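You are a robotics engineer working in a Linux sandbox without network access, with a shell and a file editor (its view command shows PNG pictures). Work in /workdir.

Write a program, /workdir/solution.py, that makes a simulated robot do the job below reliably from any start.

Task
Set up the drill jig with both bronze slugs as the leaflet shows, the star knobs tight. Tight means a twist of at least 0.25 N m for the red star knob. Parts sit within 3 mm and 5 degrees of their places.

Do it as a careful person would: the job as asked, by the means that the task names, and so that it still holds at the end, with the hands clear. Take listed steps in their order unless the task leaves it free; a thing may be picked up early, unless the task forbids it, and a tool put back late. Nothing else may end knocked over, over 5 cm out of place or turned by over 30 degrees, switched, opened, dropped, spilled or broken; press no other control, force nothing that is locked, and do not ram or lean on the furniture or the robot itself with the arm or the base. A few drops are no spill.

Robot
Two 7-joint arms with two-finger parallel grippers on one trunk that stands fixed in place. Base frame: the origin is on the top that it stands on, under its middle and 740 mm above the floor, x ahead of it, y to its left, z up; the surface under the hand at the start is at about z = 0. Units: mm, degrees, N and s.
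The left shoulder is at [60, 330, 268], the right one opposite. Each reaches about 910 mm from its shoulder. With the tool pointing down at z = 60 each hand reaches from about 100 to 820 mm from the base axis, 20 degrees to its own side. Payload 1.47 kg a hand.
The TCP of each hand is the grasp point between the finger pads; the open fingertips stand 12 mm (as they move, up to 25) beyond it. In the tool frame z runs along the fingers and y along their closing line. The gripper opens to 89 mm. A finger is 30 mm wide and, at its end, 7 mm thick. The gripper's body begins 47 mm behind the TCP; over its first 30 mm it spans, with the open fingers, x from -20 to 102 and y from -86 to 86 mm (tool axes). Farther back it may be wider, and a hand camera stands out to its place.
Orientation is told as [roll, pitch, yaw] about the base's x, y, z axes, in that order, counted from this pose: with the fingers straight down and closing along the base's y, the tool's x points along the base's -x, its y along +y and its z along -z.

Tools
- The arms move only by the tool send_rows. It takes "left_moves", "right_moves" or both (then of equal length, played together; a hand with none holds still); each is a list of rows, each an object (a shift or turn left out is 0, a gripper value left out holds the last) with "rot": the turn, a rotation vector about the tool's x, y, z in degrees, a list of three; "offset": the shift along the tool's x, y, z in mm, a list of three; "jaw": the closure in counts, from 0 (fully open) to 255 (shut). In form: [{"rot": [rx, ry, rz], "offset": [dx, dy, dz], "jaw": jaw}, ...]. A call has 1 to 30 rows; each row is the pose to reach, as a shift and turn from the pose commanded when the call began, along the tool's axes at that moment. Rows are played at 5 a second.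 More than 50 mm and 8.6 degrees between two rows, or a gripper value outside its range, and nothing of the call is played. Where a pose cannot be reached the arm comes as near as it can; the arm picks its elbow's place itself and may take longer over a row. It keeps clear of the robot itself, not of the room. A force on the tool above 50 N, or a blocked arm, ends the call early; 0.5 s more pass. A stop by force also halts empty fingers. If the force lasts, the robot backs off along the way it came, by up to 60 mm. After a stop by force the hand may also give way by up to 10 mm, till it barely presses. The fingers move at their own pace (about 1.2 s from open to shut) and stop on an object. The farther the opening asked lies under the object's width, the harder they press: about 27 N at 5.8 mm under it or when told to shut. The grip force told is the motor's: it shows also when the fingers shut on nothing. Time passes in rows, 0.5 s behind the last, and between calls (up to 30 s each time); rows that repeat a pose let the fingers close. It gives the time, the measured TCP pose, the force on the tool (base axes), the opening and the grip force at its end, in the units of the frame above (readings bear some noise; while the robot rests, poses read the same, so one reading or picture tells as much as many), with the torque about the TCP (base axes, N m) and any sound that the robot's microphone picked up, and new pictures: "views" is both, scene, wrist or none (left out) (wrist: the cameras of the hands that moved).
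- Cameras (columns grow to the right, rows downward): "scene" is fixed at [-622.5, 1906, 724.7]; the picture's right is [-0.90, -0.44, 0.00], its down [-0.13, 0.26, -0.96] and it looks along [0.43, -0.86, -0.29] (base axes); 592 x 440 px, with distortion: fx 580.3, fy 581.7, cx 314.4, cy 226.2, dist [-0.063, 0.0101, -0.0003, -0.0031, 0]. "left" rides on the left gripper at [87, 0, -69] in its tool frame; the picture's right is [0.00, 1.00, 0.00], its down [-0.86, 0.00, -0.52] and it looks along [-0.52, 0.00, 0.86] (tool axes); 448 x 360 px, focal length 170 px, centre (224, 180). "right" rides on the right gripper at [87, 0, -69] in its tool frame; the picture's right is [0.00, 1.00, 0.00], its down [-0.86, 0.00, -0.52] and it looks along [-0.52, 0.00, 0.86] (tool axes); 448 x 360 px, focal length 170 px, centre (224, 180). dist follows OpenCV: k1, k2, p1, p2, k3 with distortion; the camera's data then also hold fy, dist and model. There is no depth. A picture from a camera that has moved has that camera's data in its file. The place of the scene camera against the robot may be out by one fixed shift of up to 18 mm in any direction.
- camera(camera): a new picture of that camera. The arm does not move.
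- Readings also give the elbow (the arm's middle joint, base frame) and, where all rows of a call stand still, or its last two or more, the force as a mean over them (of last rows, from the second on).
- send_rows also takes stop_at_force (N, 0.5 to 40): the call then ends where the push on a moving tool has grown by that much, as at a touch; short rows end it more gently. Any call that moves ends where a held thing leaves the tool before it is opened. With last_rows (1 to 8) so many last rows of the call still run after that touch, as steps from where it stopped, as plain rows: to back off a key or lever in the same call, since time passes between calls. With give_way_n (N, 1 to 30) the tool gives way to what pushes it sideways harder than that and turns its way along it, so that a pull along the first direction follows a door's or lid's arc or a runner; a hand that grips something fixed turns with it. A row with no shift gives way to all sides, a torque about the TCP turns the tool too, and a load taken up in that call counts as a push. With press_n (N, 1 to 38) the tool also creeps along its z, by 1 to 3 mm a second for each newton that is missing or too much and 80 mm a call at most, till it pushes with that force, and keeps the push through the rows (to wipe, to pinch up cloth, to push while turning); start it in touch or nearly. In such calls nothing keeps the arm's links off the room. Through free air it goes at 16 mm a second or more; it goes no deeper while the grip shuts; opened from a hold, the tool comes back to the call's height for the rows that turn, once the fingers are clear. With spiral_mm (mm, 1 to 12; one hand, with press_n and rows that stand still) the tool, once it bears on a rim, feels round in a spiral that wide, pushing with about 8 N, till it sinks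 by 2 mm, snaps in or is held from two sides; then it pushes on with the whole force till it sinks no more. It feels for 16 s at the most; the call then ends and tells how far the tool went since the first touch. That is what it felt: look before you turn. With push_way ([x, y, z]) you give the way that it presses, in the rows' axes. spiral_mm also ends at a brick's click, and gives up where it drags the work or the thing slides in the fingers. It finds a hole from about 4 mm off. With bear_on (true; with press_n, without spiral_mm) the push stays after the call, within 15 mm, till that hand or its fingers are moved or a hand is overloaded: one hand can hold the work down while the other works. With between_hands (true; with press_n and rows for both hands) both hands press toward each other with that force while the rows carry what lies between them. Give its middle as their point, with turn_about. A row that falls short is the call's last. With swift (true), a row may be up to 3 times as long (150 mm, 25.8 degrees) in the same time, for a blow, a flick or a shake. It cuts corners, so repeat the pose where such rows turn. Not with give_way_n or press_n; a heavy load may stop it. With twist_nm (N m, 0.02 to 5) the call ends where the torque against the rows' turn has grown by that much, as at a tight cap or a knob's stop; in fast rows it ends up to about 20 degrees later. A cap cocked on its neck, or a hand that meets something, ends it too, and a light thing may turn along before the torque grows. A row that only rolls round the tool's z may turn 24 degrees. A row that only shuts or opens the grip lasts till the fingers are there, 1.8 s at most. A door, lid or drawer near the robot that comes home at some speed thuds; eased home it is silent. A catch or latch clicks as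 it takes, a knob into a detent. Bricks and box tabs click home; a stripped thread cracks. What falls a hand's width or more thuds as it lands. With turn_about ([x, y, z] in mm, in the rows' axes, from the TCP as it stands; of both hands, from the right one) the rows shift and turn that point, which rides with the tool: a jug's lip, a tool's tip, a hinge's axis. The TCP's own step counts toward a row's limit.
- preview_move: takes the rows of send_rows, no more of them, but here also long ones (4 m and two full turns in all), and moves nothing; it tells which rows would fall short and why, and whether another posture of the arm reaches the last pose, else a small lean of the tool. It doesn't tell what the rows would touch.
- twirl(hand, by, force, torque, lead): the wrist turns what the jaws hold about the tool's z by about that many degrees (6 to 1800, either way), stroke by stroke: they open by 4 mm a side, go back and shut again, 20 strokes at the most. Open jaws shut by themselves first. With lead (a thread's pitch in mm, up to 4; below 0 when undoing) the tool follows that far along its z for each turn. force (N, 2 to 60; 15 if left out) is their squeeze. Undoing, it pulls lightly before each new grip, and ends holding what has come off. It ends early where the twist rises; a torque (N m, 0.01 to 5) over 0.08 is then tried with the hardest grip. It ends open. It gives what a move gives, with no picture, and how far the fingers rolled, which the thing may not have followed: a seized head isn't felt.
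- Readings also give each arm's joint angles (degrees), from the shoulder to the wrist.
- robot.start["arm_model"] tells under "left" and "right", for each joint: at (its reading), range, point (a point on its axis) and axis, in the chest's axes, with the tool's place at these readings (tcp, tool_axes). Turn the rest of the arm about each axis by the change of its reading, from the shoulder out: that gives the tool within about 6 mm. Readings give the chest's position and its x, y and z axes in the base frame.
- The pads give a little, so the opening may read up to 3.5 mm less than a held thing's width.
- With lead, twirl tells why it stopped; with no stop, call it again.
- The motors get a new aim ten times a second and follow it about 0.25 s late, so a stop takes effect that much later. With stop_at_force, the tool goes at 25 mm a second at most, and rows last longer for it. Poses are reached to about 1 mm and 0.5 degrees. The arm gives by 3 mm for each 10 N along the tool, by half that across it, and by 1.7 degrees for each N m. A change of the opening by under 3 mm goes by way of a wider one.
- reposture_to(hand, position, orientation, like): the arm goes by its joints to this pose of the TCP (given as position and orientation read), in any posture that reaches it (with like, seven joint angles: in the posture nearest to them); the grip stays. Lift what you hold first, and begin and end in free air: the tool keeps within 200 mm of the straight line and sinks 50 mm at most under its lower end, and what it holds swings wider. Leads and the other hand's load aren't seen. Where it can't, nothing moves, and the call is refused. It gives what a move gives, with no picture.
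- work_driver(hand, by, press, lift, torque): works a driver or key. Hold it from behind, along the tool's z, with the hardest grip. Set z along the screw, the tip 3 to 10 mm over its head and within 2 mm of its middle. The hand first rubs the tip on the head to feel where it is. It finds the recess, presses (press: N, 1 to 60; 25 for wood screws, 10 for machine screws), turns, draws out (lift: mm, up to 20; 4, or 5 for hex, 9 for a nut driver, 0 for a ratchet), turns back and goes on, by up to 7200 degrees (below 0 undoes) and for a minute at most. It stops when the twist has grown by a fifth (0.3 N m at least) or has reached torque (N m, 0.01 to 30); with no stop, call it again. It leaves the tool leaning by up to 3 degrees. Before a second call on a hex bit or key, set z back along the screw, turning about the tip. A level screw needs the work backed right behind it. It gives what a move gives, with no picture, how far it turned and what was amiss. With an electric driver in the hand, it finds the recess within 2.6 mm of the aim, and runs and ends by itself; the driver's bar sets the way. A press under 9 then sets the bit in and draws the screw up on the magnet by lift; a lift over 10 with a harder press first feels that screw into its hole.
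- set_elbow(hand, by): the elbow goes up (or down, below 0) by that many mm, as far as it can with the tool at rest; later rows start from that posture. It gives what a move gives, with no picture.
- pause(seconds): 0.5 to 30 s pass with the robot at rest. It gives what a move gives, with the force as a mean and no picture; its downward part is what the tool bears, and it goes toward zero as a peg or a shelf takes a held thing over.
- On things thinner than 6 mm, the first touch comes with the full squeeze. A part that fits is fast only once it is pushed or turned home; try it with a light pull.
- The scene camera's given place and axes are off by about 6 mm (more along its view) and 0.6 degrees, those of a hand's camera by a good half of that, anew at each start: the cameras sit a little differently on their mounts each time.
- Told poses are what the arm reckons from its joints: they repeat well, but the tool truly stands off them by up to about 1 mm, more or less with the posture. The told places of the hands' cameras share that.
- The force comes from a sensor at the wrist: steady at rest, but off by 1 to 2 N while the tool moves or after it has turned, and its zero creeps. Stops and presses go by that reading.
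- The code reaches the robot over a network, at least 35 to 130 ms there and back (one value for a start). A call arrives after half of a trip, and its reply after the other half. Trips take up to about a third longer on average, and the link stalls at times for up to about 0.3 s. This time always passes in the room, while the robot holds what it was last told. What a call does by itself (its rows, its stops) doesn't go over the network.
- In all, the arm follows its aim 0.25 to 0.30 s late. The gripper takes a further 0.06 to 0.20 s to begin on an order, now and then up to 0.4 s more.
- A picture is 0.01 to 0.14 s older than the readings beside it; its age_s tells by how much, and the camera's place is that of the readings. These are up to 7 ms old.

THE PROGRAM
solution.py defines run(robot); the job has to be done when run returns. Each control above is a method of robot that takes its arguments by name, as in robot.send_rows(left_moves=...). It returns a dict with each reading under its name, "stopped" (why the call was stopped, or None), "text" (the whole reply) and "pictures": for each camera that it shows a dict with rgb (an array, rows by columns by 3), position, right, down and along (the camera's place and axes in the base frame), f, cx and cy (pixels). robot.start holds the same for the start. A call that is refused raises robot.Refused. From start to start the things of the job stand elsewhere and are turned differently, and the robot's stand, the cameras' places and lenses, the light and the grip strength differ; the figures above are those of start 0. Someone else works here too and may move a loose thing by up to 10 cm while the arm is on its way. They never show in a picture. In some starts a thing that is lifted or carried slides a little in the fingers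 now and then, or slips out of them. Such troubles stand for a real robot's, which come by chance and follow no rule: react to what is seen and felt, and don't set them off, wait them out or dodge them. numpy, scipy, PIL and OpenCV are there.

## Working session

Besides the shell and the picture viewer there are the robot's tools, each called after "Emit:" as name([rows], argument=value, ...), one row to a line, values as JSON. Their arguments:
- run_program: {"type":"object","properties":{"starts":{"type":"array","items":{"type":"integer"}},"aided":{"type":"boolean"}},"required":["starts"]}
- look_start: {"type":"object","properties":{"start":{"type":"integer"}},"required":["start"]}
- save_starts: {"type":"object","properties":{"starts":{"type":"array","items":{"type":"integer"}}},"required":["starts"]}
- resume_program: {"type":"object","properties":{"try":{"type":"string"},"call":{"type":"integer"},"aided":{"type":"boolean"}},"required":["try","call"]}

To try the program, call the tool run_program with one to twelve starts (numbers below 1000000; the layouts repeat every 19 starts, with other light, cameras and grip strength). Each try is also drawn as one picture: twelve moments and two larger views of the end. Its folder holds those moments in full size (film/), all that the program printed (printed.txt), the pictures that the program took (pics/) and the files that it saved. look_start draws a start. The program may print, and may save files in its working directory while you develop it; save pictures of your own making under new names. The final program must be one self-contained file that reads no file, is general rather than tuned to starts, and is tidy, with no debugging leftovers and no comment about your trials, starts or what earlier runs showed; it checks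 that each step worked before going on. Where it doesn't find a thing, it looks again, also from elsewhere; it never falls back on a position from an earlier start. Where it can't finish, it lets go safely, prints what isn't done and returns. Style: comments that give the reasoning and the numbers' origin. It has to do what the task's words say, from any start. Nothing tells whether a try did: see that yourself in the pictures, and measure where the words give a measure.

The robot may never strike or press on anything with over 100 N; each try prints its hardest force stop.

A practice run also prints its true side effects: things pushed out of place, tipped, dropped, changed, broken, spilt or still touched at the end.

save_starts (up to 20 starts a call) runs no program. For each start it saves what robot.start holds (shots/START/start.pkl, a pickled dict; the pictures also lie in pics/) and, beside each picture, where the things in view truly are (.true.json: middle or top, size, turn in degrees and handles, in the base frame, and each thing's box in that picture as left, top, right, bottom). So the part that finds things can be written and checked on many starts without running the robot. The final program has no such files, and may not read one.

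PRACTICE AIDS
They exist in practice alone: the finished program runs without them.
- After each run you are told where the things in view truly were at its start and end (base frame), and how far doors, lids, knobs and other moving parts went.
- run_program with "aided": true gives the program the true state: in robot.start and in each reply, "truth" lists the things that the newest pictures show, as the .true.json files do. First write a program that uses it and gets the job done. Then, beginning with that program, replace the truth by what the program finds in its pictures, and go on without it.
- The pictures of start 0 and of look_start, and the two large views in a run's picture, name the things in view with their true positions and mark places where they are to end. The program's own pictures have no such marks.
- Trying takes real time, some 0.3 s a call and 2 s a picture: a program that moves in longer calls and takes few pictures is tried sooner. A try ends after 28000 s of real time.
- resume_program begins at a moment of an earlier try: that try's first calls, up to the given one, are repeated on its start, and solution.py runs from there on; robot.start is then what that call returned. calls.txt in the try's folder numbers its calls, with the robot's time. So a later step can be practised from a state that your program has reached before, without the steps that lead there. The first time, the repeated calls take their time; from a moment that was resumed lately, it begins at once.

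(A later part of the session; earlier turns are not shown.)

Emit:
run_program(starts=[122,123,124,125,126,127,128,129,130,131,132,133])

```text
start 122: the program ran to its end; ended at 1238 s after 487 calls; force stops 0; side effects: none; picture: runs/027_start122/film.png
truly, at the start (base frame, mm): white seat ring middle [97.0, -117.0, 11.0], turned 170.0 degrees; bronze slug middle [246.0, 236.0, 26.0], turned -118.0 degrees; rest pillar middle [165.0, -125.0, 39.0], turned 21.0 degrees; blue jig leaf middle [416.0, 233.0, 18.0], turned -37.0 degrees; black drill guide middle [389.0, 102.0, 19.0], turned 113.0 degrees; thick washer middle [205.0, 105.0, 18.0], turned -90.0 degrees; white seat ring middle [253.0, -184.0, 19.0], turned 37.0 degrees; bronze slug middle [255.0, -81.0, 26.0], turned -141.0 degrees; rest pillar middle [176.0, -65.0, 39.0], turned -156.0 degrees; blue jig leaf middle [296.0, -414.0, 14.0], turned -157.0 degrees; black drill guide middle [262.0, -25.0, 19.0], turned 64.0 degrees; thick washer middle [205.0, -245.0, 18.0], turned -90.0 degrees; red star knob middle [69.0, 65.0, 12.0], turned -53.0 degrees; drill jig leaflet middle [588.0, -70.0, 133.0], turned -90.0 degrees; jig base middle [360.0, -70.0, 51.0], turned -90.0 degrees; jig kit board middle [320.0, -70.0, 10.0], turned -90.0 degrees
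truly, at the end (base frame, mm): white seat ring middle [326.0, -121.0, 27.0], turned -131.0 degrees; bronze slug middle [327.0, -20.0, 46.0], turned -162.0 degrees; rest pillar middle [404.0, -120.0, 48.0], turned -29.0 degrees; blue jig leaf middle [363.0, -20.0, 70.0], turned -91.0 degrees; black drill guide middle [326.0, -121.0, 76.0], turned 102.0 degrees; thick washer middle [368.0, -21.0, 78.0], turned -137.0 degrees; white seat ring middle [327.0, -20.0, 27.0], turned 47.0 degrees; bronze slug middle [326.0, -121.0, 46.0], turned -139.0 degrees; rest pillar middle [404.0, -20.0, 48.0], turned 159.0 degrees; blue jig leaf middle [363.0, -120.0, 70.0], turned -89.0 degrees; black drill guide middle [326.0, -19.0, 76.0], turned 58.0 degrees; thick washer middle [367.0, -120.0, 78.0], turned -71.0 degrees; red star knob middle [368.0, -20.0, 92.0], turned -118.0 degrees; red star knob middle [368.0, -120.0, 92.0], turned -134.0 degrees
truly, parts that move: brown mailer left inner wall turns from 90 (shut) to 0 (open) degrees: 0 at the start, 0 to 0 on the way, 0 at the end; brown mailer left wall top turns from 90 (shut) to 0 (open) degrees: 0 at the start, 0 to 0 on the way, 0 at the end; brown mailer left lid wing turns from 90 (shut) to 0 (open) degrees: 0 at the start, 0 to 0 on the way, 0 at the end; brown mailer left outer wall turns from 90 (shut) to 0 (open) degrees: 0 at the start, 0 to 0 on the way, 0 at the end; brown mailer tuck flap turns from 90 (shut) to 0 (open) degrees: -0 at the start, -0 to -0 on the way, -0 at the end
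The rest pillar at the left station is set.
The rest pillar at the right station is set.
The seat ring at the right station is set.
The seat ring at the left station is set.
The slug at the right station is set.
The slug at the left station is set.
The jig leaf at the left station is set.
The jig leaf at the right station is set.
The drill guide at the left station is set.
The drill guide at the right station is set.
The washer at the left station is set.
The washer at the right station is set.
The star knob at the left station is set.
The star knob at the right station is set.
The jig is set up and both star knobs are tight.

start 123: the program ran to its end; ended at 1185 s after 451 calls; force stops 0; side effects: none; picture: runs/027_start123/film.png
truly, at the start (base frame, mm): white seat ring middle [412.0, 189.0, 19.0], turned -66.0 degrees; bronze slug middle [514.0, 278.0, 26.0], turned -86.0 degrees; rest pillar middle [427.0, 383.0, 39.0], turned -49.0 degrees; blue jig leaf middle [203.0, 317.0, 12.0], turned -178.0 degrees; black drill guide middle [278.0, 339.0, 19.0], turned 142.0 degrees; thick washer middle [255.0, 205.0, 18.0], turned -90.0 degrees; white seat ring middle [357.0, -322.0, 19.0], turned 39.0 degrees; bronze slug middle [235.0, -45.0, 26.0], turned -45.0 degrees; rest pillar middle [513.0, 143.0, 39.0], turned 152.0 degrees; blue jig leaf middle [238.0, 46.0, 14.0], turned -154.0 degrees; black drill guide middle [436.0, -259.0, 19.0], turned -138.0 degrees; thick washer middle [255.0, -145.0, 18.0], turned -90.0 degrees; red star knob middle [212.0, 139.0, 20.0], turned -9.0 degrees; red star knob middle [143.0, -106.0, 12.0], turned -6.0 degrees; jig base middle [410.0, 30.0, 51.0], turned -90.0 degrees; jig kit board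 middle [370.0, 30.0, 10.0], turned -90.0 degrees
truly, at the end (base frame, mm): white seat ring middle [376.0, 80.0, 27.0], turned -77.0 degrees; bronze slug middle [377.0, 80.0, 46.0], turned -114.0 degrees; rest pillar middle [454.0, 80.0, 48.0], turned -139.0 degrees; blue jig leaf middle [413.0, -21.0, 70.0], turned -88.0 degrees; black drill guide middle [376.0, 79.0, 76.0], turned 118.0 degrees; white seat ring middle [376.0, -20.0, 27.0], turned 70.0 degrees; bronze slug middle [376.0, -20.0, 46.0], turned -12.0 degrees; rest pillar middle [454.0, -20.0, 48.0], turned 67.0 degrees; blue jig leaf middle [413.0, 80.0, 70.0], turned -89.0 degrees; black drill guide middle [375.0, -22.0, 76.0], turned -102.0 degrees; thick washer middle [417.0, -20.0, 78.0], turned -88.0 degrees; red star knob middle [418.0, 80.0, 92.0], turned -61.0 degrees; red star knob middle [418.0, -20.0, 92.0], turned -57.0 degrees
truly, parts that move: brown mailer left lid wing turns from 90 (shut) to 0 (open) degrees: 0 at the start, 0 to 0 on the way, 0 at the end; brown mailer front wall turns from 90 (shut) to 0 (open) degrees: 0 at the start, 0 to 0 on the way, 0 at the end; brown mailer left front ear turns from 90 (shut) to 0 (open) degrees: -0 at the start, -0 to -0 on the way, -0 at the end; brown mailer left outer wall turns from 90 (shut) to 0 (open) degrees: 0 at the start, 0 to 0 on the way, 0 at the end
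The rest pillar at the left station is set.
The rest pillar at the right station is set.
The seat ring at the left station is set.
The seat ring at the right station is set.
The slug at the left station is set.
The slug at the right station is set.
The jig leaf at the right station is set.
The jig leaf at the left station is set.
The drill guide at the left station is set.
The drill guide at the right station is set.
The washer at the left station is set.
The washer at the right station is set.
The star knob at the left station is set.
The star knob at the right station is set.
The jig is set up and both star knobs are tight.

start 124: the program ran to its end; ended at 1199 s after 486 calls; force stops 0; side effects: none; picture: runs/027_start124/film.png
truly, at the start (base frame, mm): white seat ring middle [284.0, 40.0, 19.0], turned -3.0 degrees; bronze slug middle [176.0, -40.0, 15.0], turned -85.0 degrees; rest pillar middle [205.0, 123.0, 31.0], turned -1.0 degrees; blue jig leaf middle [449.0, 344.0, 18.0], turned 17.0 degrees; black drill guide middle [575.0, 298.0, 11.0], turned 90.0 degrees; thick washer middle [255.0, 205.0, 18.0], turned -90.0 degrees; white seat ring middle [272.0, -34.0, 19.0], turned -15.0 degrees; bronze slug middle [377.0, -305.0, 26.0], turned -165.0 degrees; blue jig leaf middle [402.0, -158.0, 14.0], turned 135.0 degrees; black drill guide middle [497.0, -121.0, 19.0], turned -71.0 degrees; thick washer middle [255.0, -145.0, 18.0], turned -90.0 degrees; red star knob middle [325.0, 246.0, 20.0], turned -145.0 degrees; red star knob middle [256.0, -304.0, 20.0], turned -156.0 degrees; jig base middle [410.0, 30.0, 51.0], turned -90.0 degrees; drill jig leaflet middle [638.0, 30.0, 133.0], turned -90.0 degrees; jig kit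 board middle [370.0, 30.0, 10.0], turned -90.0 degrees
truly, at the end (base frame, mm): white seat ring middle [376.0, 80.0, 27.0], turned 17.0 degrees; bronze slug middle [376.0, 80.0, 46.0], turned 133.0 degrees; rest pillar middle [454.0, 80.0, 48.0], turned 38.0 degrees; blue jig leaf middle [414.0, 80.0, 70.0], turned -90.0 degrees; black drill guide middle [377.0, 80.0, 76.0], turned 164.0 degrees; thick washer middle [418.0, 80.0, 78.0], turned -91.0 degrees; white seat ring middle [376.0, -20.0, 27.0], turned 21.0 degrees; bronze slug middle [377.0, -20.0, 46.0], turned -138.0 degrees; rest pillar middle [454.0, -20.0, 48.0], turned 44.0 degrees; blue jig leaf middle [413.0, -21.0, 70.0], turned -90.0 degrees; black drill guide middle [376.0, -21.0, 76.0], turned -79.0 degrees; thick washer middle [418.0, -20.0, 78.0], turned -72.0 degrees; red star knob middle [418.0, 80.0, 92.0], turned 170.0 degrees; red star knob middle [418.0, -20.0, 92.0], turned -144.0 degrees
truly, parts that move: brown mailer lid turns from 90 (shut) to 0 (open) degrees: -0 at the start, -0 to -0 on the way, -0 at the end; brown mailer back wall turns from 90 (shut) to 0 (open) degrees: -0 at the start, -0 to -0 on the way, -0 at the end; brown mailer left lid wing turns from 90 (shut) to 0 (open) degrees: 0 at the start, 0 to 0 on the way, 0 at the end; brown mailer front wall turns from 90 (shut) to 0 (open) degrees: 0 at the start, 0 to 0 on the way, 0 at the end; brown mailer left front ear turns from 90 (shut) to 0 (open) degrees: -0 at the start, -0 to -0 on the way, -0 at the end; brown mailer left outer wall turns from 90 (shut) to 0 (open) degrees: 0 at the start, 0 to 0 on the way, 0 at the end
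The rest pillar at the right station is set.
The rest pillar at the left station is set.
The seat ring at the left station is set.
The seat ring at the right station is set.
The slug at the right station is set.
Setback: the slug slipped out of the fingers.
The slug at the left station is set.
The jig leaf at the left station is set.
Setback: the jig leaf slipped out of the fingers.
The jig leaf at the right station is set.
The drill guide at the left station is set.
The drill guide at the right station is set.
The washer at the left station is set.
The washer at the right station is set.
The star knob at the left station is set.
The star knob at the right station is set.
The jig is set up and both star knobs are tight.

start 125: the program ran to its end; ended at 1197 s after 453 calls; force stops 0; side effects: none; picture: runs/027_start125/film.png
truly, at the start (base frame, mm): white seat ring middle [498.0, 85.0, 19.0], turned 153.0 degrees; bronze slug middle [276.0, 31.0, 26.0], turned -39.0 degrees; blue jig leaf middle [362.0, 269.0, 14.0], turned -79.0 degrees; black drill guide middle [405.0, 113.0, 19.0], turned 57.0 degrees; thick washer middle [255.0, 105.0, 18.0], turned -90.0 degrees; white seat ring middle [412.0, -232.0, 19.0], turned 3.0 degrees; bronze slug middle [162.0, 3.0, 18.0], turned -31.0 degrees; rest pillar middle [244.0, -32.0, 39.0], turned -132.0 degrees; blue jig leaf middle [377.0, -413.0, 14.0], turned 98.0 degrees; black drill guide middle [145.0, -108.0, 11.0], turned -130.0 degrees; thick washer middle [255.0, -245.0, 18.0], turned -90.0 degrees; red star knob middle [153.0, 93.0, 12.0], turned 149.0 degrees; red star knob middle [197.0, -404.0, 14.0], turned -33.0 degrees; jig base middle [410.0, -70.0, 51.0], turned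 -90.0 degrees; jig kit board middle [370.0, -70.0, 10.0], turned -90.0 degrees; drill jig leaflet middle [638.0, -70.0, 133.0], turned -90.0 degrees
truly, at the end (base frame, mm): white seat ring middle [376.0, -20.0, 27.0], turned 120.0 degrees; bronze slug middle [377.0, -120.0, 46.0], turned -67.0 degrees; blue jig leaf middle [413.0, -19.0, 70.0], turned -90.0 degrees; black drill guide middle [376.0, -19.0, 76.0], turned 49.0 degrees; thick washer middle [418.0, -19.0, 78.0], turned -119.0 degrees; white seat ring middle [377.0, -120.0, 27.0], turned 23.0 degrees; bronze slug middle [377.0, -19.0, 46.0], turned -76.0 degrees; rest pillar middle [454.0, -120.0, 48.0], turned -170.0 degrees; blue jig leaf middle [413.0, -120.0, 70.0], turned -91.0 degrees; black drill guide middle [376.0, -119.0, 76.0], turned -162.0 degrees; thick washer middle [418.0, -120.0, 78.0], turned -62.0 degrees; red star knob middle [418.0, -20.0, 92.0], turned 151.0 degrees; red star knob middle [418.0, -120.0, 92.0], turned 47.0 degrees
truly, parts that move: brown mailer left lid wing turns from 90 (shut) to 0 (open) degrees: 0 at the start, 0 to 0 on the way, 0 at the end; brown mailer left front ear turns from 90 (shut) to 0 (open) degrees: -0 at the start, -0 to -0 on the way, -0 at the end; brown mailer left inner wall turns from 90 (shut) to 0 (open) degrees: 0 at the start, 0 to 0 on the way, 0 at the end; brown mailer left wall top turns from 90 (shut) to 0 (open) degrees: 0 at the start, 0 to 0 on the way, 0 at the end; brown mailer left outer wall turns from 90 (shut) to 0 (open) degrees: 0 at the start, 0 to 0 on the way, 0 at the end
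The rest pillar at the left station is set.
The rest pillar at the right station is set.
The seat ring at the left station is set.
The seat ring at the right station is set.
The slug at the left station is set.
The slug at the right station is set.
The jig leaf at the left station is set.
The jig leaf at the right station is set.
The drill guide at the left station is set.
The drill guide at the right station is set.
The washer at the left station is set.
The washer at the right station is set.
The star knob at the left station is set.
The star knob at the right station is set.
The jig is set up and both star knobs are tight.

start 126: the program ran to its end; ended at 1400 s after 561 calls; force stops 0; side effects: none; picture: runs/027_start126/film.png
truly, at the start (base frame, mm): white seat ring middle [146.0, 238.0, 16.0], turned 119.0 degrees; bronze slug middle [190.0, 101.0, 26.0], turned -68.0 degrees; rest pillar middle [235.0, -7.0, 39.0], turned 35.0 degrees; blue jig leaf middle [308.0, 224.0, 14.0], turned -90.0 degrees; black drill guide middle [174.0, 180.0, 19.0], turned 134.0 degrees; thick washer middle [205.0, 255.0, 18.0], turned -90.0 degrees; white seat ring middle [413.0, -243.0, 19.0], turned 53.0 degrees; bronze slug middle [277.0, -270.0, 26.0], turned 47.0 degrees; rest pillar middle [511.0, -170.0, 9.0], turned -89.0 degrees; blue jig leaf middle [106.0, -115.0, 6.0], turned -123.0 degrees; black drill guide middle [243.0, 76.0, 19.0], turned 40.0 degrees; thick washer middle [205.0, -95.0, 18.0], turned -90.0 degrees; red star knob middle [231.0, 174.0, 20.0], turned 69.0 degrees; red star knob middle [390.0, -83.0, 20.0], turned 104.0 degrees; drill jig leaflet middle [588.0, 80.0, 133.0], turned -90.0 degrees; jig base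 middle [360.0, 80.0, 51.0], turned -90.0 degrees
truly, at the end (base frame, mm): white seat ring middle [326.0, 30.0, 27.0], turned -178.0 degrees; bronze slug middle [327.0, 131.0, 46.0], turned -105.0 degrees; rest pillar middle [404.0, 30.0, 48.0], turned -9.0 degrees; blue jig leaf middle [363.0, 130.0, 70.0], turned -90.0 degrees; black drill guide middle [326.0, 129.0, 76.0], turned 103.0 degrees; thick washer middle [368.0, 130.0, 78.0], turned -89.0 degrees; white seat ring middle [326.0, 130.0, 27.0], turned 76.0 degrees; bronze slug middle [326.0, 31.0, 46.0], turned 92.0 degrees; rest pillar middle [404.0, 130.0, 48.0], turned 90.0 degrees; blue jig leaf middle [363.0, 30.0, 70.0], turned -90.0 degrees; black drill guide middle [326.0, 30.0, 76.0], turned 52.0 degrees; thick washer middle [368.0, 30.0, 78.0], turned 150.0 degrees; red star knob middle [368.0, 130.0, 92.0], turned 19.0 degrees; red star knob middle [368.0, 30.0, 92.0], turned 61.0 degrees
truly, parts that move: brown mailer left outer wall turns from 90 (shut) to 0 (open) degrees: 0 at the start, 0 to 0 on the way, 0 at the end; brown mailer left inner wall turns from 90 (shut) to 0 (open) degrees: 0 at the start, 0 to 0 on the way, 0 at the end; brown mailer left lid wing turns from 90 (shut) to 0 (open) degrees: 0 at the start, 0 to 0 on the way, 0 at the end
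The rest pillar at the right station is set.
Setback: the rest pillar slipped out of the fingers.
Setback: the rest pillar is not seen where it was.
Setback: the rest pillar slipped out of the fingers.
Setback: the rest pillar is not seen where it was.
Setback: the rest pillar slipped out of the fingers.
The rest pillar at the left station is set.
The seat ring at the right station is set.
The seat ring at the left station is set.
The slug at the left station is set.
The slug at the right station is set.
The jig leaf at the right station is set.
The jig leaf at the left station is set.
The drill guide at the right station is set.
The drill guide at the left station is set.
The washer at the left station is set.
The washer at the right station is set.
The star knob at the left station is set.
The star knob at the right station is set.
The jig is set up and both star knobs are tight.

start 127: the program ran to its end; ended at 1162 s after 434 calls; force stops 0; side effects: none; picture: runs/027_start127/film.png
truly, at the start (base frame, mm): white seat ring middle [158.0, 154.0, 11.0], turned 100.0 degrees; bronze slug middle [233.0, -24.0, 26.0], turned 105.0 degrees; rest pillar middle [395.0, -95.0, 39.0], turned 60.0 degrees; blue jig leaf middle [511.0, 320.0, 16.0], turned 142.0 degrees; black drill guide middle [248.0, 57.0, 19.0], turned 110.0 degrees; thick washer middle [255.0, 205.0, 18.0], turned -90.0 degrees; white seat ring middle [429.0, -317.0, 19.0], turned 31.0 degrees; bronze slug middle [292.0, 132.0, 26.0], turned -9.0 degrees; rest pillar middle [409.0, 161.0, 39.0], turned -145.0 degrees; blue jig leaf middle [221.0, -303.0, 14.0], turned -81.0 degrees; black drill guide middle [200.0, -172.0, 11.0], turned -174.0 degrees; thick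 washer middle [255.0, -145.0, 18.0], turned -90.0 degrees; red star knob middle [293.0, -25.0, 20.0], turned -12.0 degrees; red star knob middle [194.0, -83.0, 14.0], turned 142.0 degrees; jig base middle [410.0, 30.0, 51.0], turned -90.0 degrees; drill jig leaflet middle [638.0, 30.0, 133.0], turned -90.0 degrees
truly, at the end (base frame, mm): white seat ring middle [376.0, 80.0, 27.0], turned 50.0 degrees; bronze slug middle [375.0, -20.0, 46.0], turned 91.0 degrees; rest pillar middle [454.0, -20.0, 48.0], turned 40.0 degrees; blue jig leaf middle [412.0, 80.0, 70.0], turned -90.0 degrees; black drill guide middle [375.0, 80.0, 76.0], turned 121.0 degrees; white seat ring middle [376.0, -20.0, 27.0], turned 45.0 degrees; bronze slug middle [376.0, 80.0, 46.0], turned -42.0 degrees; rest pillar middle [454.0, 80.0, 48.0], turned 174.0 degrees; blue jig leaf middle [413.0, -20.0, 70.0], turned -89.0 degrees; black drill guide middle [376.0, -21.0, 76.0], turned -144.0 degrees; thick washer middle [418.0, -19.0, 78.0], turned -71.0 degrees; red star knob middle [418.0, 80.0, 92.0], turned 48.0 degrees; red star knob middle [418.0, -20.0, 92.0], turned 157.0 degrees
truly, parts that move: brown mailer front wall turns from 90 (shut) to 0 (open) degrees: 0 at the start, 0 to 0 on the way, 0 at the end; brown mailer left outer wall turns from 90 (shut) to 0 (open) degrees: 0 at the start, 0 to 0 on the way, 0 at the end; brown mailer back wall turns from 90 (shut) to 0 (open) degrees: -0 at the start, -0 to -0 on the way, -0 at the end; brown mailer lid turns from 90 (shut) to 0 (open) degrees: -0 at the start, -0 to -0 on the way, -0 at the end
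The rest pillar at the right station is set.
The rest pillar at the left station is set.
Setback: the seat ring slipped out of the fingers.
Setback: the seat ring is not seen where it was.
The seat ring at the right station is set.
The seat ring at the left station is set.
The slug at the right station is set.
The slug at the left station is set.
The jig leaf at the right station is set.
The jig leaf at the left station is set.
The drill guide at the right station is set.
The drill guide at the left station is set.
The washer at the right station is set.
The washer at the left station is set.
The star knob at the right station is set.
The star knob at the left station is set.
The jig is set up and both star knobs are tight.

start 128: the program ran to its end; ended at 1091 s after 415 calls; force stops 0; side effects: none; picture: runs/027_start128/film.png
truly, at the start (base frame, mm): white seat ring middle [359.0, 304.0, 19.0], turned -124.0 degrees; bronze slug middle [240.0, -15.0, 26.0], turned 79.0 degrees; rest pillar middle [307.0, 1.0, 39.0], turned 145.0 degrees; blue jig leaf middle [262.0, 278.0, 14.0], turned -176.0 degrees; thick washer middle [255.0, 155.0, 18.0], turned -90.0 degrees; white seat ring middle [233.0, -287.0, 19.0], turned -17.0 degrees; bronze slug middle [128.0, -54.0, 18.0], turned -126.0 degrees; rest pillar middle [171.0, -134.0, 31.0], turned -22.0 degrees; blue jig leaf middle [389.0, -333.0, 18.0], turned -166.0 degrees; black drill guide middle [182.0, 43.0, 11.0], turned 12.0 degrees; thick washer middle [255.0, -195.0, 18.0], turned -90.0 degrees; red star knob middle [440.0, 125.0, 20.0], turned 58.0 degrees; red star knob middle [128.0, -192.0, 12.0], turned -162.0 degrees; drill jig leaflet middle [638.0, -20.0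, 133.0], turned -90.0 degrees; jig base middle [410.0, -20.0, 51.0], turned -90.0 degrees; jig kit board middle [370.0, -20.0, 10.0], turned -90.0 degrees
truly, at the end (base frame, mm): white seat ring middle [376.0, 30.0, 27.0], turned -155.0 degrees; bronze slug middle [377.0, 30.0, 46.0], turned 106.0 degrees; rest pillar middle [454.0, 30.0, 48.0], turned -175.0 degrees; blue jig leaf middle [414.0, 30.0, 70.0], turned -91.0 degrees; black drill guide middle [377.0, 31.0, 76.0], turned -88.0 degrees; thick washer middle [418.0, 31.0, 78.0], turned -134.0 degrees; white seat ring middle [376.0, -70.0, 27.0], turned 19.0 degrees; bronze slug middle [376.0, -71.0, 46.0], turned -97.0 degrees; rest pillar middle [454.0, -70.0, 48.0], turned 34.0 degrees; blue jig leaf middle [413.0, -70.0, 70.0], turned -90.0 degrees; black drill guide middle [376.0, -70.0, 76.0], turned -24.0 degrees; thick washer middle [418.0, -70.0, 78.0], turned -93.0 degrees; red star knob middle [418.0, 30.0, 92.0], turned -24.0 degrees; red star knob middle [418.0, -70.0, 92.0], turned 97.0 degrees
truly, parts that move: brown mailer left lid wing turns from 90 (shut) to 0 (open) degrees: 0 at the start, 0 to 0 on the way, 0 at the end; brown mailer left front ear turns from 90 (shut) to 0 (open) degrees: -0 at the start, -0 to -0 on the way, -0 at the end; brown mailer front wall turns from 90 (shut) to 0 (open) degrees: 0 at the start, 0 to 0 on the way, 0 at the end; brown mailer left outer wall turns from 90 (shut) to 0 (open) degrees: 0 at the start, 0 to 0 on the way, 0 at the end; brown mailer left wall top turns from 90 (shut) to 0 (open) degrees: 0 at the start, 0 to 0 on the way, 0 at the end; brown mailer back wall turns from 90 (shut) to 0 (open) degrees: -0 at the start, -0 to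 -0 on the way, -0 at the end; brown mailer right back ear turns from 90 (shut) to 0 (open) degrees: 0 at the start, 0 to 0 on the way, 0 at the end
The rest pillar at the right station is set.
The rest pillar at the left station is set.
The seat ring at the left station is set.
The seat ring at the right station is set.
The slug at the right station is set.
The slug at the left station is set.
The jig leaf at the left station is set.
The jig leaf at the right station is set.
The drill guide at the left station is set.
The drill guide at the right station is set.
The washer at the left station is set.
The washer at the right station is set.
The star knob at the right station is set.
The star knob at the left station is set.
The jig is set up and both star knobs are tight.

start 129: the program ran to its end; ended at 1090 s after 429 calls; force stops 0; side effects: none; picture: runs/027_start129/film.png
truly, at the start (base frame, mm): white seat ring middle [226.0, -46.0, 19.0], turned -175.0 degrees; bronze slug middle [370.0, -218.0, 26.0], turned -48.0 degrees; rest pillar middle [486.0, -72.0, 39.0], turned -101.0 degrees; blue jig leaf middle [397.0, -133.0, 21.0], turned -95.0 degrees; black drill guide middle [416.0, -75.0, 19.0], turned 108.0 degrees; thick washer middle [255.0, -195.0, 18.0], turned -90.0 degrees; white seat ring middle [321.0, -699.0, 19.0], turned -35.0 degrees; bronze slug middle [224.0, -440.0, 26.0], turned -43.0 degrees; rest pillar middle [476.0, -556.0, 39.0], turned -75.0 degrees; blue jig leaf middle [155.0, -630.0, 6.0], turned -154.0 degrees; black drill guide middle [522.0, -657.0, 19.0], turned 107.0 degrees; thick washer middle [255.0, -545.0, 18.0], turned -90.0 degrees; red star knob middle [261.0, -327.0, 20.0],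 turned -53.0 degrees; blue t-shirt middle [549.0, 167.0, 50.0], its own corners (two of the hem, then the upper outer ends) [[506.0, 68.0, 6.0], [525.0, 100.0, 5.0], [589.0, 70.0, 35.0], [574.0, 70.0, 8.0]], the middle of its top edge [571.0, 226.0, 82.0], 13% lying open; address label middle [264.0, -870.0, 75.0], turned -90.0 degrees; laundry tub middle [555.0, 170.0, 45.0], turned -180.0 degrees
truly, at the end (base frame, mm): white seat ring middle [376.0, -320.0, 27.0], turned 119.0 degrees; bronze slug middle [376.0, -320.0, 46.0], turned -94.0 degrees; rest pillar middle [454.0, -320.0, 48.0], turned -134.0 degrees; blue jig leaf middle [414.0, -320.0, 70.0], turned -90.0 degrees; black drill guide middle [376.0, -319.0, 76.0], turned 79.0 degrees; thick washer middle [419.0, -319.0, 78.0], turned -120.0 degrees; white seat ring middle [377.0, -420.0, 27.0], turned 4.0 degrees; bronze slug middle [377.0, -420.0, 46.0], turned -3.0 degrees; rest pillar middle [454.0, -420.0, 48.0], turned -55.0 degrees; blue jig leaf middle [413.0, -420.0, 70.0], turned -90.0 degrees; black drill guide middle [376.0, -420.0, 76.0], turned 121.0 degrees; thick washer middle [418.0, -420.0, 78.0], turned -58.0 degrees; red star knob middle [418.0, -420.0, 92.0], turned 62.0 degrees; red star knob middle [418.0, -320.0, 92.0], turned -162.0 degrees
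truly, parts that move: brown mailer left inner wall turns from 90 (shut) to 0 (open) degrees: 0 at the start, 0 to 0 on the way, 0 at the end; brown mailer left lid wing turns from 90 (shut) to 0 (open) degrees: 0 at the start, 0 to 0 on the way, 0 at the end
The rest pillar at the left station is set.
The rest pillar at the right station is set.
The seat ring at the right station is set.
The seat ring at the left station is set.
Setback: the fingers shut at 0 mm instead of on the slug.
Setback: the slug is not seen where it was.
The slug at the left station is set.
The slug at the right station is set.
The jig leaf at the right station is set.
The jig leaf at the left station is set.
The drill guide at the right station is set.
The drill guide at the left station is set.
The washer at the left station is set.
The washer at the right station is set.
The star knob at the left station is set.
The star knob at the right station is set.
The jig is set up and both star knobs are tight.

start 130: the program ran to its end; ended at 1880 s after 839 calls; force stops 0; side effects: none; picture: runs/027_start130/film.png
truly, at the start (base frame, mm): white seat ring middle [466.0, 247.0, 19.0], turned -133.0 degrees; bronze slug middle [385.0, 232.0, 26.0], turned -167.0 degrees; rest pillar middle [451.0, 113.0, 39.0], turned 121.0 degrees; blue jig leaf middle [281.0, 23.0, 14.0], turned 144.0 degrees; black drill guide middle [273.0, 222.0, 19.0], turned 48.0 degrees; thick washer middle [255.0, 105.0, 18.0], turned -90.0 degrees; white seat ring middle [367.0, -237.0, 19.0], turned -60.0 degrees; bronze slug middle [242.0, -410.0, 26.0], turned -48.0 degrees; rest pillar middle [322.0, -315.0, 40.0], turned 105.0 degrees; blue jig leaf middle [215.0, -127.0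, 14.0], turned -135.0 degrees; black drill guide middle [503.0, -53.0, 19.0], turned -89.0 degrees; thick washer middle [255.0, -245.0, 18.0], turned -90.0 degrees; red star knob middle [135.0, 225.0, 12.0], turned -159.0 degrees; red star knob middle [350.0, -404.0, 20.0], turned -171.0 degrees; jig base middle [410.0, -70.0, 51.0], turned -90.0 degrees; jig kit board middle [370.0, -70.0, 10.0], turned -90.0 degrees
truly, at the end (base frame, mm): white seat ring middle [376.0, -20.0, 27.0], turned -151.0 degrees; bronze slug middle [377.0, -20.0, 46.0], turned 179.0 degrees; rest pillar middle [454.0, -20.0, 48.0], turned 82.0 degrees; blue jig leaf middle [413.0, -21.0, 70.0], turned -89.0 degrees; black drill guide middle [376.0, -120.0, 76.0], turned 12.0 degrees; thick washer middle [418.0, -20.0, 78.0], turned -92.0 degrees; white seat ring middle [376.0, -120.0, 27.0], turned -42.0 degrees; bronze slug middle [377.0, -120.0, 46.0], turned -5.0 degrees; rest pillar middle [454.0, -120.0, 48.0], turned 121.0 degrees; blue jig leaf middle [413.0, -120.0, 70.0], turned -90.0 degrees; black drill guide middle [376.0, -21.0, 76.0], turned -82.0 degrees; thick washer middle [418.0, -121.0, 78.0], turned -61.0 degrees; red star knob middle [418.0, -20.0, 92.0], turned -119.0 degrees; red star knob middle [418.0, -120.0, 92.0], turned 168.0 degrees
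truly, parts that move: brown mailer left lid wing turns from 90 (shut) to 0 (open) degrees: 0 at the start, 0 to 0 on the way, 0 at the end; brown mailer left inner wall turns from 90 (shut) to 0 (open) degrees: 0 at the start, 0 to 0 on the way, 0 at the end
The rest pillar at the right station is set.
The rest pillar at the left station is set.
The seat ring at the right station is set.
The seat ring at the left station is set.
Setback: the slug slipped out of the fingers.
Setback: the slug is not seen where it was.
The slug at the left station is set.
Setback: no clear way was found.
A view was left out: no clear way was found.
A view was left out: no clear way was found.
The slug at the right station is set.
The jig leaf at the right station is set.
The jig leaf at the left station is set.
Setback: the drill guide slipped out of the fingers.
Setback: the drill guide is not seen where it was.
Setback: the drill guide slipped out of the fingers.
The drill guide at the left station is set.
The drill guide at the right station is set.
The washer at the right station is set.
The washer at the left station is set.
The star knob at the right station is set.
The star knob at the left station is set.
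The jig is set up and both star knobs are tight.

start 131: the program ran to its end; ended at 1279 s after 508 calls; force stops 0; side effects: none; picture: runs/027_start131/film.png
truly, at the start (base frame, mm): white seat ring middle [486.0, 193.0, 19.0], turned 149.0 degrees; bronze slug middle [380.0, 357.0, 26.0], turned -47.0 degrees; rest pillar middle [251.0, 336.0, 39.0], turned 160.0 degrees; blue jig leaf middle [264.0, 65.0, 14.0], turned 38.0 degrees; thick washer middle [255.0, 205.0, 18.0], turned -90.0 degrees; white seat ring middle [520.0, -231.0, 19.0], turned -151.0 degrees; bronze slug middle [297.0, 158.0, 26.0], turned 134.0 degrees; rest pillar middle [225.0, -27.0, 39.0], turned -176.0 degrees; blue jig leaf middle [391.0, -228.0, 21.0], turned -144.0 degrees; black drill guide middle [175.0, -64.0, 11.0], turned 77.0 degrees; thick washer middle [255.0, -145.0, 18.0], turned -90.0 degrees; red star knob middle [171.0, 19.0, 12.0], turned -72.0 degrees; red star knob middle [283.0, -72.0, 20.0], turned -104.0 degrees; jig base middle [410.0, 30.0, 51.0], turned -90.0 degrees; jig kit board middle [370.0, 30.0, 10.0], turned -90.0 degrees; address label middle [264.0, -470.0, 75.0], turned -90.0 degrees
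truly, at the end (base frame, mm): white seat ring middle [377.0, 80.0, 27.0], turned 124.0 degrees; bronze slug middle [377.0, 80.0, 46.0], turned -88.0 degrees; rest pillar middle [454.0, 80.0, 48.0], turned 96.0 degrees; blue jig leaf middle [413.0, 80.0, 70.0], turned -90.0 degrees; black drill guide middle [376.0, 81.0, 76.0], turned 129.0 degrees; thick washer middle [419.0, 80.0, 78.0], turned -134.0 degrees; white seat ring middle [377.0, -20.0, 27.0], turned -118.0 degrees; bronze slug middle [376.0, -21.0, 46.0], turned 135.0 degrees; rest pillar middle [454.0, -20.0, 48.0], turned 140.0 degrees; blue jig leaf middle [414.0, -20.0, 70.0], turned -90.0 degrees; black drill guide middle [377.0, -20.0, 76.0], turned 49.0 degrees; thick washer middle [419.0, -20.0, 78.0], turned -91.0 degrees; red star knob middle [418.0, -20.0, 92.0], turned -119.0 degrees; red star knob middle [418.0, 80.0, 92.0], turned 169.0 degrees
truly, parts that move: brown mailer left lid wing turns from 90 (shut) to 0 (open) degrees: 0 at the start, 0 to 0 on the way, 0 at the end; brown mailer tuck flap turns from 90 (shut) to 0 (open) degrees: -0 at the start, -0 to -0 on the way, -0 at the end; brown mailer left inner wall turns from 90 (shut) to 0 (open) degrees: 0 at the start, 0 to 0 on the way, 0 at the end
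The rest pillar at the right station is set.
The rest pillar at the left station is set.
The seat ring at the right station is set.
The seat ring at the left station is set.
The slug at the left station is set.
The slug at the right station is set.
The jig leaf at the left station is set.
Setback: the jig leaf is not seen where it was.
Setback: the jig leaf is not seen where it was.
The jig leaf at the right station is set.
The drill guide at the left station is set.
The drill guide at the right station is set.
The washer at the left station is set.
The washer at the right station is set.
The star knob at the right station is set.
The star knob at the left station is set.
The jig is set up and both star knobs are tight.

start 132: the program ran to its end; ended at 1242 s after 501 calls; force stops 0; side effects: none; picture: runs/027_start132/film.png
truly, at the start (base frame, mm): white seat ring middle [216.0, 135.0, 19.0], turned -99.0 degrees; bronze slug middle [277.0, 375.0, 26.0], turned 62.0 degrees; rest pillar middle [202.0, 73.0, 31.0], turned -136.0 degrees; blue jig leaf middle [444.0, 339.0, 14.0], turned 69.0 degrees; black drill guide middle [96.0, 161.0, 11.0], turned 123.0 degrees; thick washer middle [255.0, 205.0, 18.0], turned -90.0 degrees; white seat ring middle [325.0, -305.0, 19.0], turned 55.0 degrees; bronze slug middle [296.0, 100.0, 26.0], turned -50.0 degrees; rest pillar middle [293.0, 29.0, 39.0], turned -46.0 degrees; blue jig leaf middle [271.0, -246.0, 14.0], turned 90.0 degrees; black drill guide middle [438.0, -131.0, 19.0], turned -28.0 degrees; thick washer middle [255.0, -145.0, 18.0], turned -90.0 degrees; red star knob middle [150.0, -20.0, 12.0], turned -23.0 degrees; red star knob middle [402.0, -297.0, 20.0],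 turned -112.0 degrees; jig base middle [410.0, 30.0, 51.0], turned -90.0 degrees; drill jig leaflet middle [638.0, 30.0, 133.0], turned -90.0 degrees
truly, at the end (base frame, mm): white seat ring middle [376.0, 81.0, 27.0], turned -143.0 degrees; bronze slug middle [376.0, -19.0, 46.0], turned -6.0 degrees; rest pillar middle [454.0, 80.0, 48.0], turned 174.0 degrees; blue jig leaf middle [413.0, 80.0, 70.0], turned -90.0 degrees; black drill guide middle [376.0, 80.0, 76.0], turned 5.0 degrees; white seat ring middle [376.0, -19.0, 27.0], turned 79.0 degrees; bronze slug middle [377.0, 81.0, 46.0], turned -80.0 degrees; rest pillar middle [454.0, -20.0, 48.0], turned -87.0 degrees; blue jig leaf middle [413.0, -20.0, 70.0], turned -90.0 degrees; black drill guide middle [376.0, -20.0, 76.0], turned -7.0 degrees; red star knob middle [418.0, -20.0, 92.0], turned -117.0 degrees; red star knob middle [418.0, 80.0, 92.0], turned -116.0 degrees
truly, parts that move: brown mailer left front ear turns from 90 (shut) to 0 (open) degrees: -0 at the start, -0 to -0 on the way, -0 at the end; brown mailer left outer wall turns from 90 (shut) to 0 (open) degrees: 0 at the start, 0 to 0 on the way, 0 at the end; brown mailer left back ear turns from 90 (shut) to 0 (open) degrees: 0 at the start, 0 to 0 on the way, 0 at the end
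The rest pillar at the left station is set.
The rest pillar at the right station is set.
The seat ring at the left station is set.
The seat ring at the right station is set.
The slug at the left station is set.
The slug at the right station is set.
The jig leaf at the right station is set.
The jig leaf at the left station is set.
Setback: the drill guide slipped out of the fingers.
Setback: the drill guide is not seen where it was.
The drill guide at the left station is set.
The drill guide at the right station is set.
The washer at the left station is set.
The washer at the right station is set.
Setback: the star knob slipped out of the fingers.
Setback: the star knob is not seen where it was.
The star knob at the right station is set.
The star knob at the left station is set.
The jig is set up and both star knobs are tight.

start 133: the program ran to its end; ended at 1417 s after 565 calls; force stops 0; side effects: none; picture: runs/027_start133/film.png
truly, at the start (base frame, mm): white seat ring middle [470.0, 205.0, 19.0], turned -90.0 degrees; bronze slug middle [260.0, 373.0, 26.0], turned 111.0 degrees; blue jig leaf middle [262.0, 108.0, 14.0], turned 55.0 degrees; black drill guide middle [156.0, 346.0, 11.0], turned -37.0 degrees; thick washer middle [255.0, 205.0, 18.0], turned -90.0 degrees; white seat ring middle [280.0, -1.0, 19.0], turned -134.0 degrees; bronze slug middle [254.0, -302.0, 26.0], turned -147.0 degrees; rest pillar middle [157.0, 141.0, 31.0], turned -178.0 degrees; blue jig leaf middle [478.0, -283.0, 14.0], turned -108.0 degrees; black drill guide middle [163.0, -47.0, 11.0], turned 74.0 degrees; thick washer middle [255.0, -145.0, 18.0], turned -90.0 degrees; red star knob middle [333.0, 358.0, 20.0], turned -7.0 degrees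; red star knob middle [466.0, -160.0, 20.0], turned -155.0 degrees; jig base middle [410.0, 30.0, 51.0], turned -90.0 degrees; jig kit board middle [370.0, 30.0, 10.0], turned -90.0 degrees; drill jig leaflet middle [638.0, 30.0, 133.0], turned -90.0 degrees
truly, at the end (base frame, mm): white seat ring middle [376.0, 81.0, 27.0], turned -118.0 degrees; bronze slug middle [376.0, 80.0, 46.0], turned 62.0 degrees; rest pillar middle [454.0, -19.0, 48.0], turned -108.0 degrees; blue jig leaf middle [414.0, 81.0, 70.0], turned -90.0 degrees; black drill guide middle [376.0, 81.0, 76.0], turned -82.0 degrees; thick washer middle [418.0, 80.0, 78.0], turned -135.0 degrees; white seat ring middle [376.0, -20.0, 27.0], turned -165.0 degrees; bronze slug middle [377.0, -20.0, 46.0], turned -110.0 degrees; rest pillar middle [454.0, 81.0, 48.0], turned 118.0 degrees; blue jig leaf middle [414.0, -20.0, 70.0], turned -90.0 degrees; black drill guide middle [377.0, -20.0, 76.0], turned 8.0 degrees; thick washer middle [418.0, -20.0, 78.0], turned -105.0 degrees; red star knob middle [418.0, 80.0, 92.0], turned -71.0 degrees; red star knob middle [418.0, -20.0, 92.0], turned 155.0 degrees
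truly, parts that move: brown mailer left back ear turns from 90 (shut) to 0 (open) degrees: 0 at the start, 0 to 0 on the way, 0 at the end; brown mailer back wall turns from 90 (shut) to 0 (open) degrees: -0 at the start, -0 to -0 on the way, -0 at the end; brown mailer lid turns from 90 (shut) to 0 (open) degrees: -0 at the start, -0 to -0 on the way, -0 at the end; brown mailer left lid wing turns from 90 (shut) to 0 (open) degrees: 0 at the start, 0 to 0 on the way, 0 at the end; brown mailer right outer wall turns from 90 (shut) to 0 (open) degrees: 0 at the start, 0 to 0 on the way, 0 at the end
The rest pillar at the right station is set.
The rest pillar at the left station is set.
The seat ring at the left station is set.
The seat ring at the right station is set.
The slug at the right station is set.
The slug at the left station is set.
The jig leaf at the right station is set.
Setback: the jig leaf slipped out of the fingers.
The jig leaf at the left station is set.
The drill guide at the left station is set.
The drill guide at the right station is set.
The washer at the left station is set.
The washer at the right station is set.
The star knob at the left station is set.
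The star knob at the right station is set.
The jig is set up and both star knobs are tight.
```

```bash
cd /workdir && cmp solution.py dev/final_026.py && echo same && wc -l solution.py && python3 -m py_compile solution.py && grep -nE "open\(|pickle|np\.load|imwrite|\.save\(|truth" solution.py | head; ls runs | tail -5; ls runs/027_start133
```

```text
same
1924 solution.py
1399:def is_open(footprints, ground, relief, margin):
1411:    usable = (is_open(rims, spots[:, 2], relief, 12) & (spots[:, 2] < BASE_TOP) & (reach > 260) & (reach < 620)
1413:    cost = np.linalg.norm(spots - part.pose.p, axis=1) + 150 * ~is_open(rims, spots[:, 2], relief, 30)
1428:        room *= is_open(footprints, ground_height(stacked(places)[0]), relief, 12)
027_start129
027_start130
027_start131
027_start132
027_start133
calls.txt
film
film.png
pics
printed.txt
solution.py
```

View /workdir/runs/027_start133/film.png

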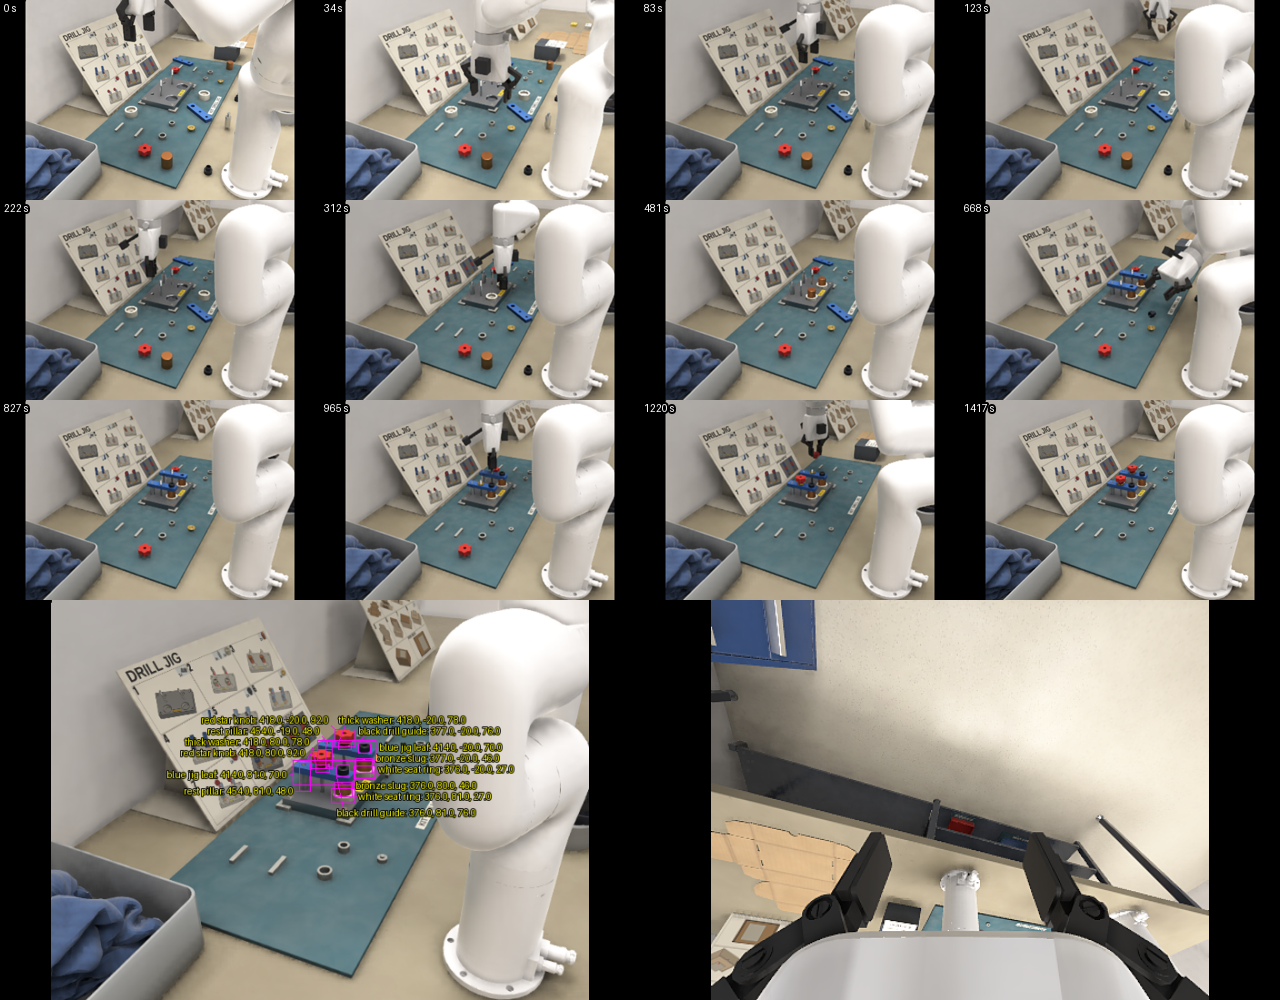

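```bash
cd /workdir && for d in runs/026_start* runs/027_start*; do echo "== $d  $(cmp -s $d/solution.py solution.py && echo final)"; grep -iE "slip|left the|lost|fell|drop|not done|isn't done|side effect|empty|no clear|touch|done" $d/printed.txt | cut -c1-170 | head -14; done; for d in runs/026_start* runs/027_start*; do echo "$d thud: $(grep -ci thud $d/calls.txt)"; done
```

```text
== runs/026_start100  final
== runs/026_start106  final
== runs/026_start112  final
== runs/026_start113  final
== runs/026_start114  final
== runs/026_start115  final
== runs/026_start116  final
== runs/026_start117  final
Setback: the slug slipped out of the fingers.
Not done: 1 x slug, 2 x jig leaf, 2 x drill guide, 2 x washer, 2 x star knob
== runs/026_start118  final
== runs/026_start119  final
== runs/026_start120  final
Setback: the rest pillar slipped out of the fingers.
Setback: the jig leaf slipped out of the fingers.
== runs/026_start121  final
== runs/027_start122  final
== runs/027_start123  final
== runs/027_start124  final
Setback: the slug slipped out of the fingers.
Setback: the jig leaf slipped out of the fingers.
== runs/027_start125  final
== runs/027_start126  final
Setback: the rest pillar slipped out of the fingers.
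Setback: the rest pillar slipped out of the fingers.
Setback: the rest pillar slipped out of the fingers.
== runs/027_start127  final
Setback: the seat ring slipped out of the fingers.
== runs/027_start128  final
== runs/027_start129  final
== runs/027_start130  final
Setback: the slug slipped out of the fingers.
Setback: no clear way was found.
A view was left out: no clear way was found.
A view was left out: no clear way was found.
Setback: the drill guide slipped out of the fingers.
Setback: the drill guide slipped out of the fingers.
== runs/027_start131  final
== runs/027_start132  final
Setback: the drill guide slipped out of the fingers.
Setback: the star knob slipped out of the fingers.
== runs/027_start133  final
Setback: the jig leaf slipped out of the fingers.
runs/026_start100 thud: 0
runs/026_start106 thud: 0
runs/026_start112 thud: 0
runs/026_start113 thud: 0
runs/026_start114 thud: 0
runs/026_start115 thud: 0
runs/026_start116 thud: 0
runs/026_start117 thud: 0
runs/026_start118 thud: 0
runs/026_start119 thud: 0
runs/026_start120 thud: 0
runs/026_start121 thud: 0
runs/027_start122 thud: 0
runs/027_start123 thud: 0
runs/027_start124 thud: 0
runs/027_start125 thud: 0
runs/027_start126 thud: 0
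runs/027_start127 thud: 0
runs/027_start128 thud: 0
runs/027_start129 thud: 0
runs/027_start130 thud: 0
runs/027_start131 thud: 0
runs/027_start132 thud: 0
runs/027_start133 thud: 0
```

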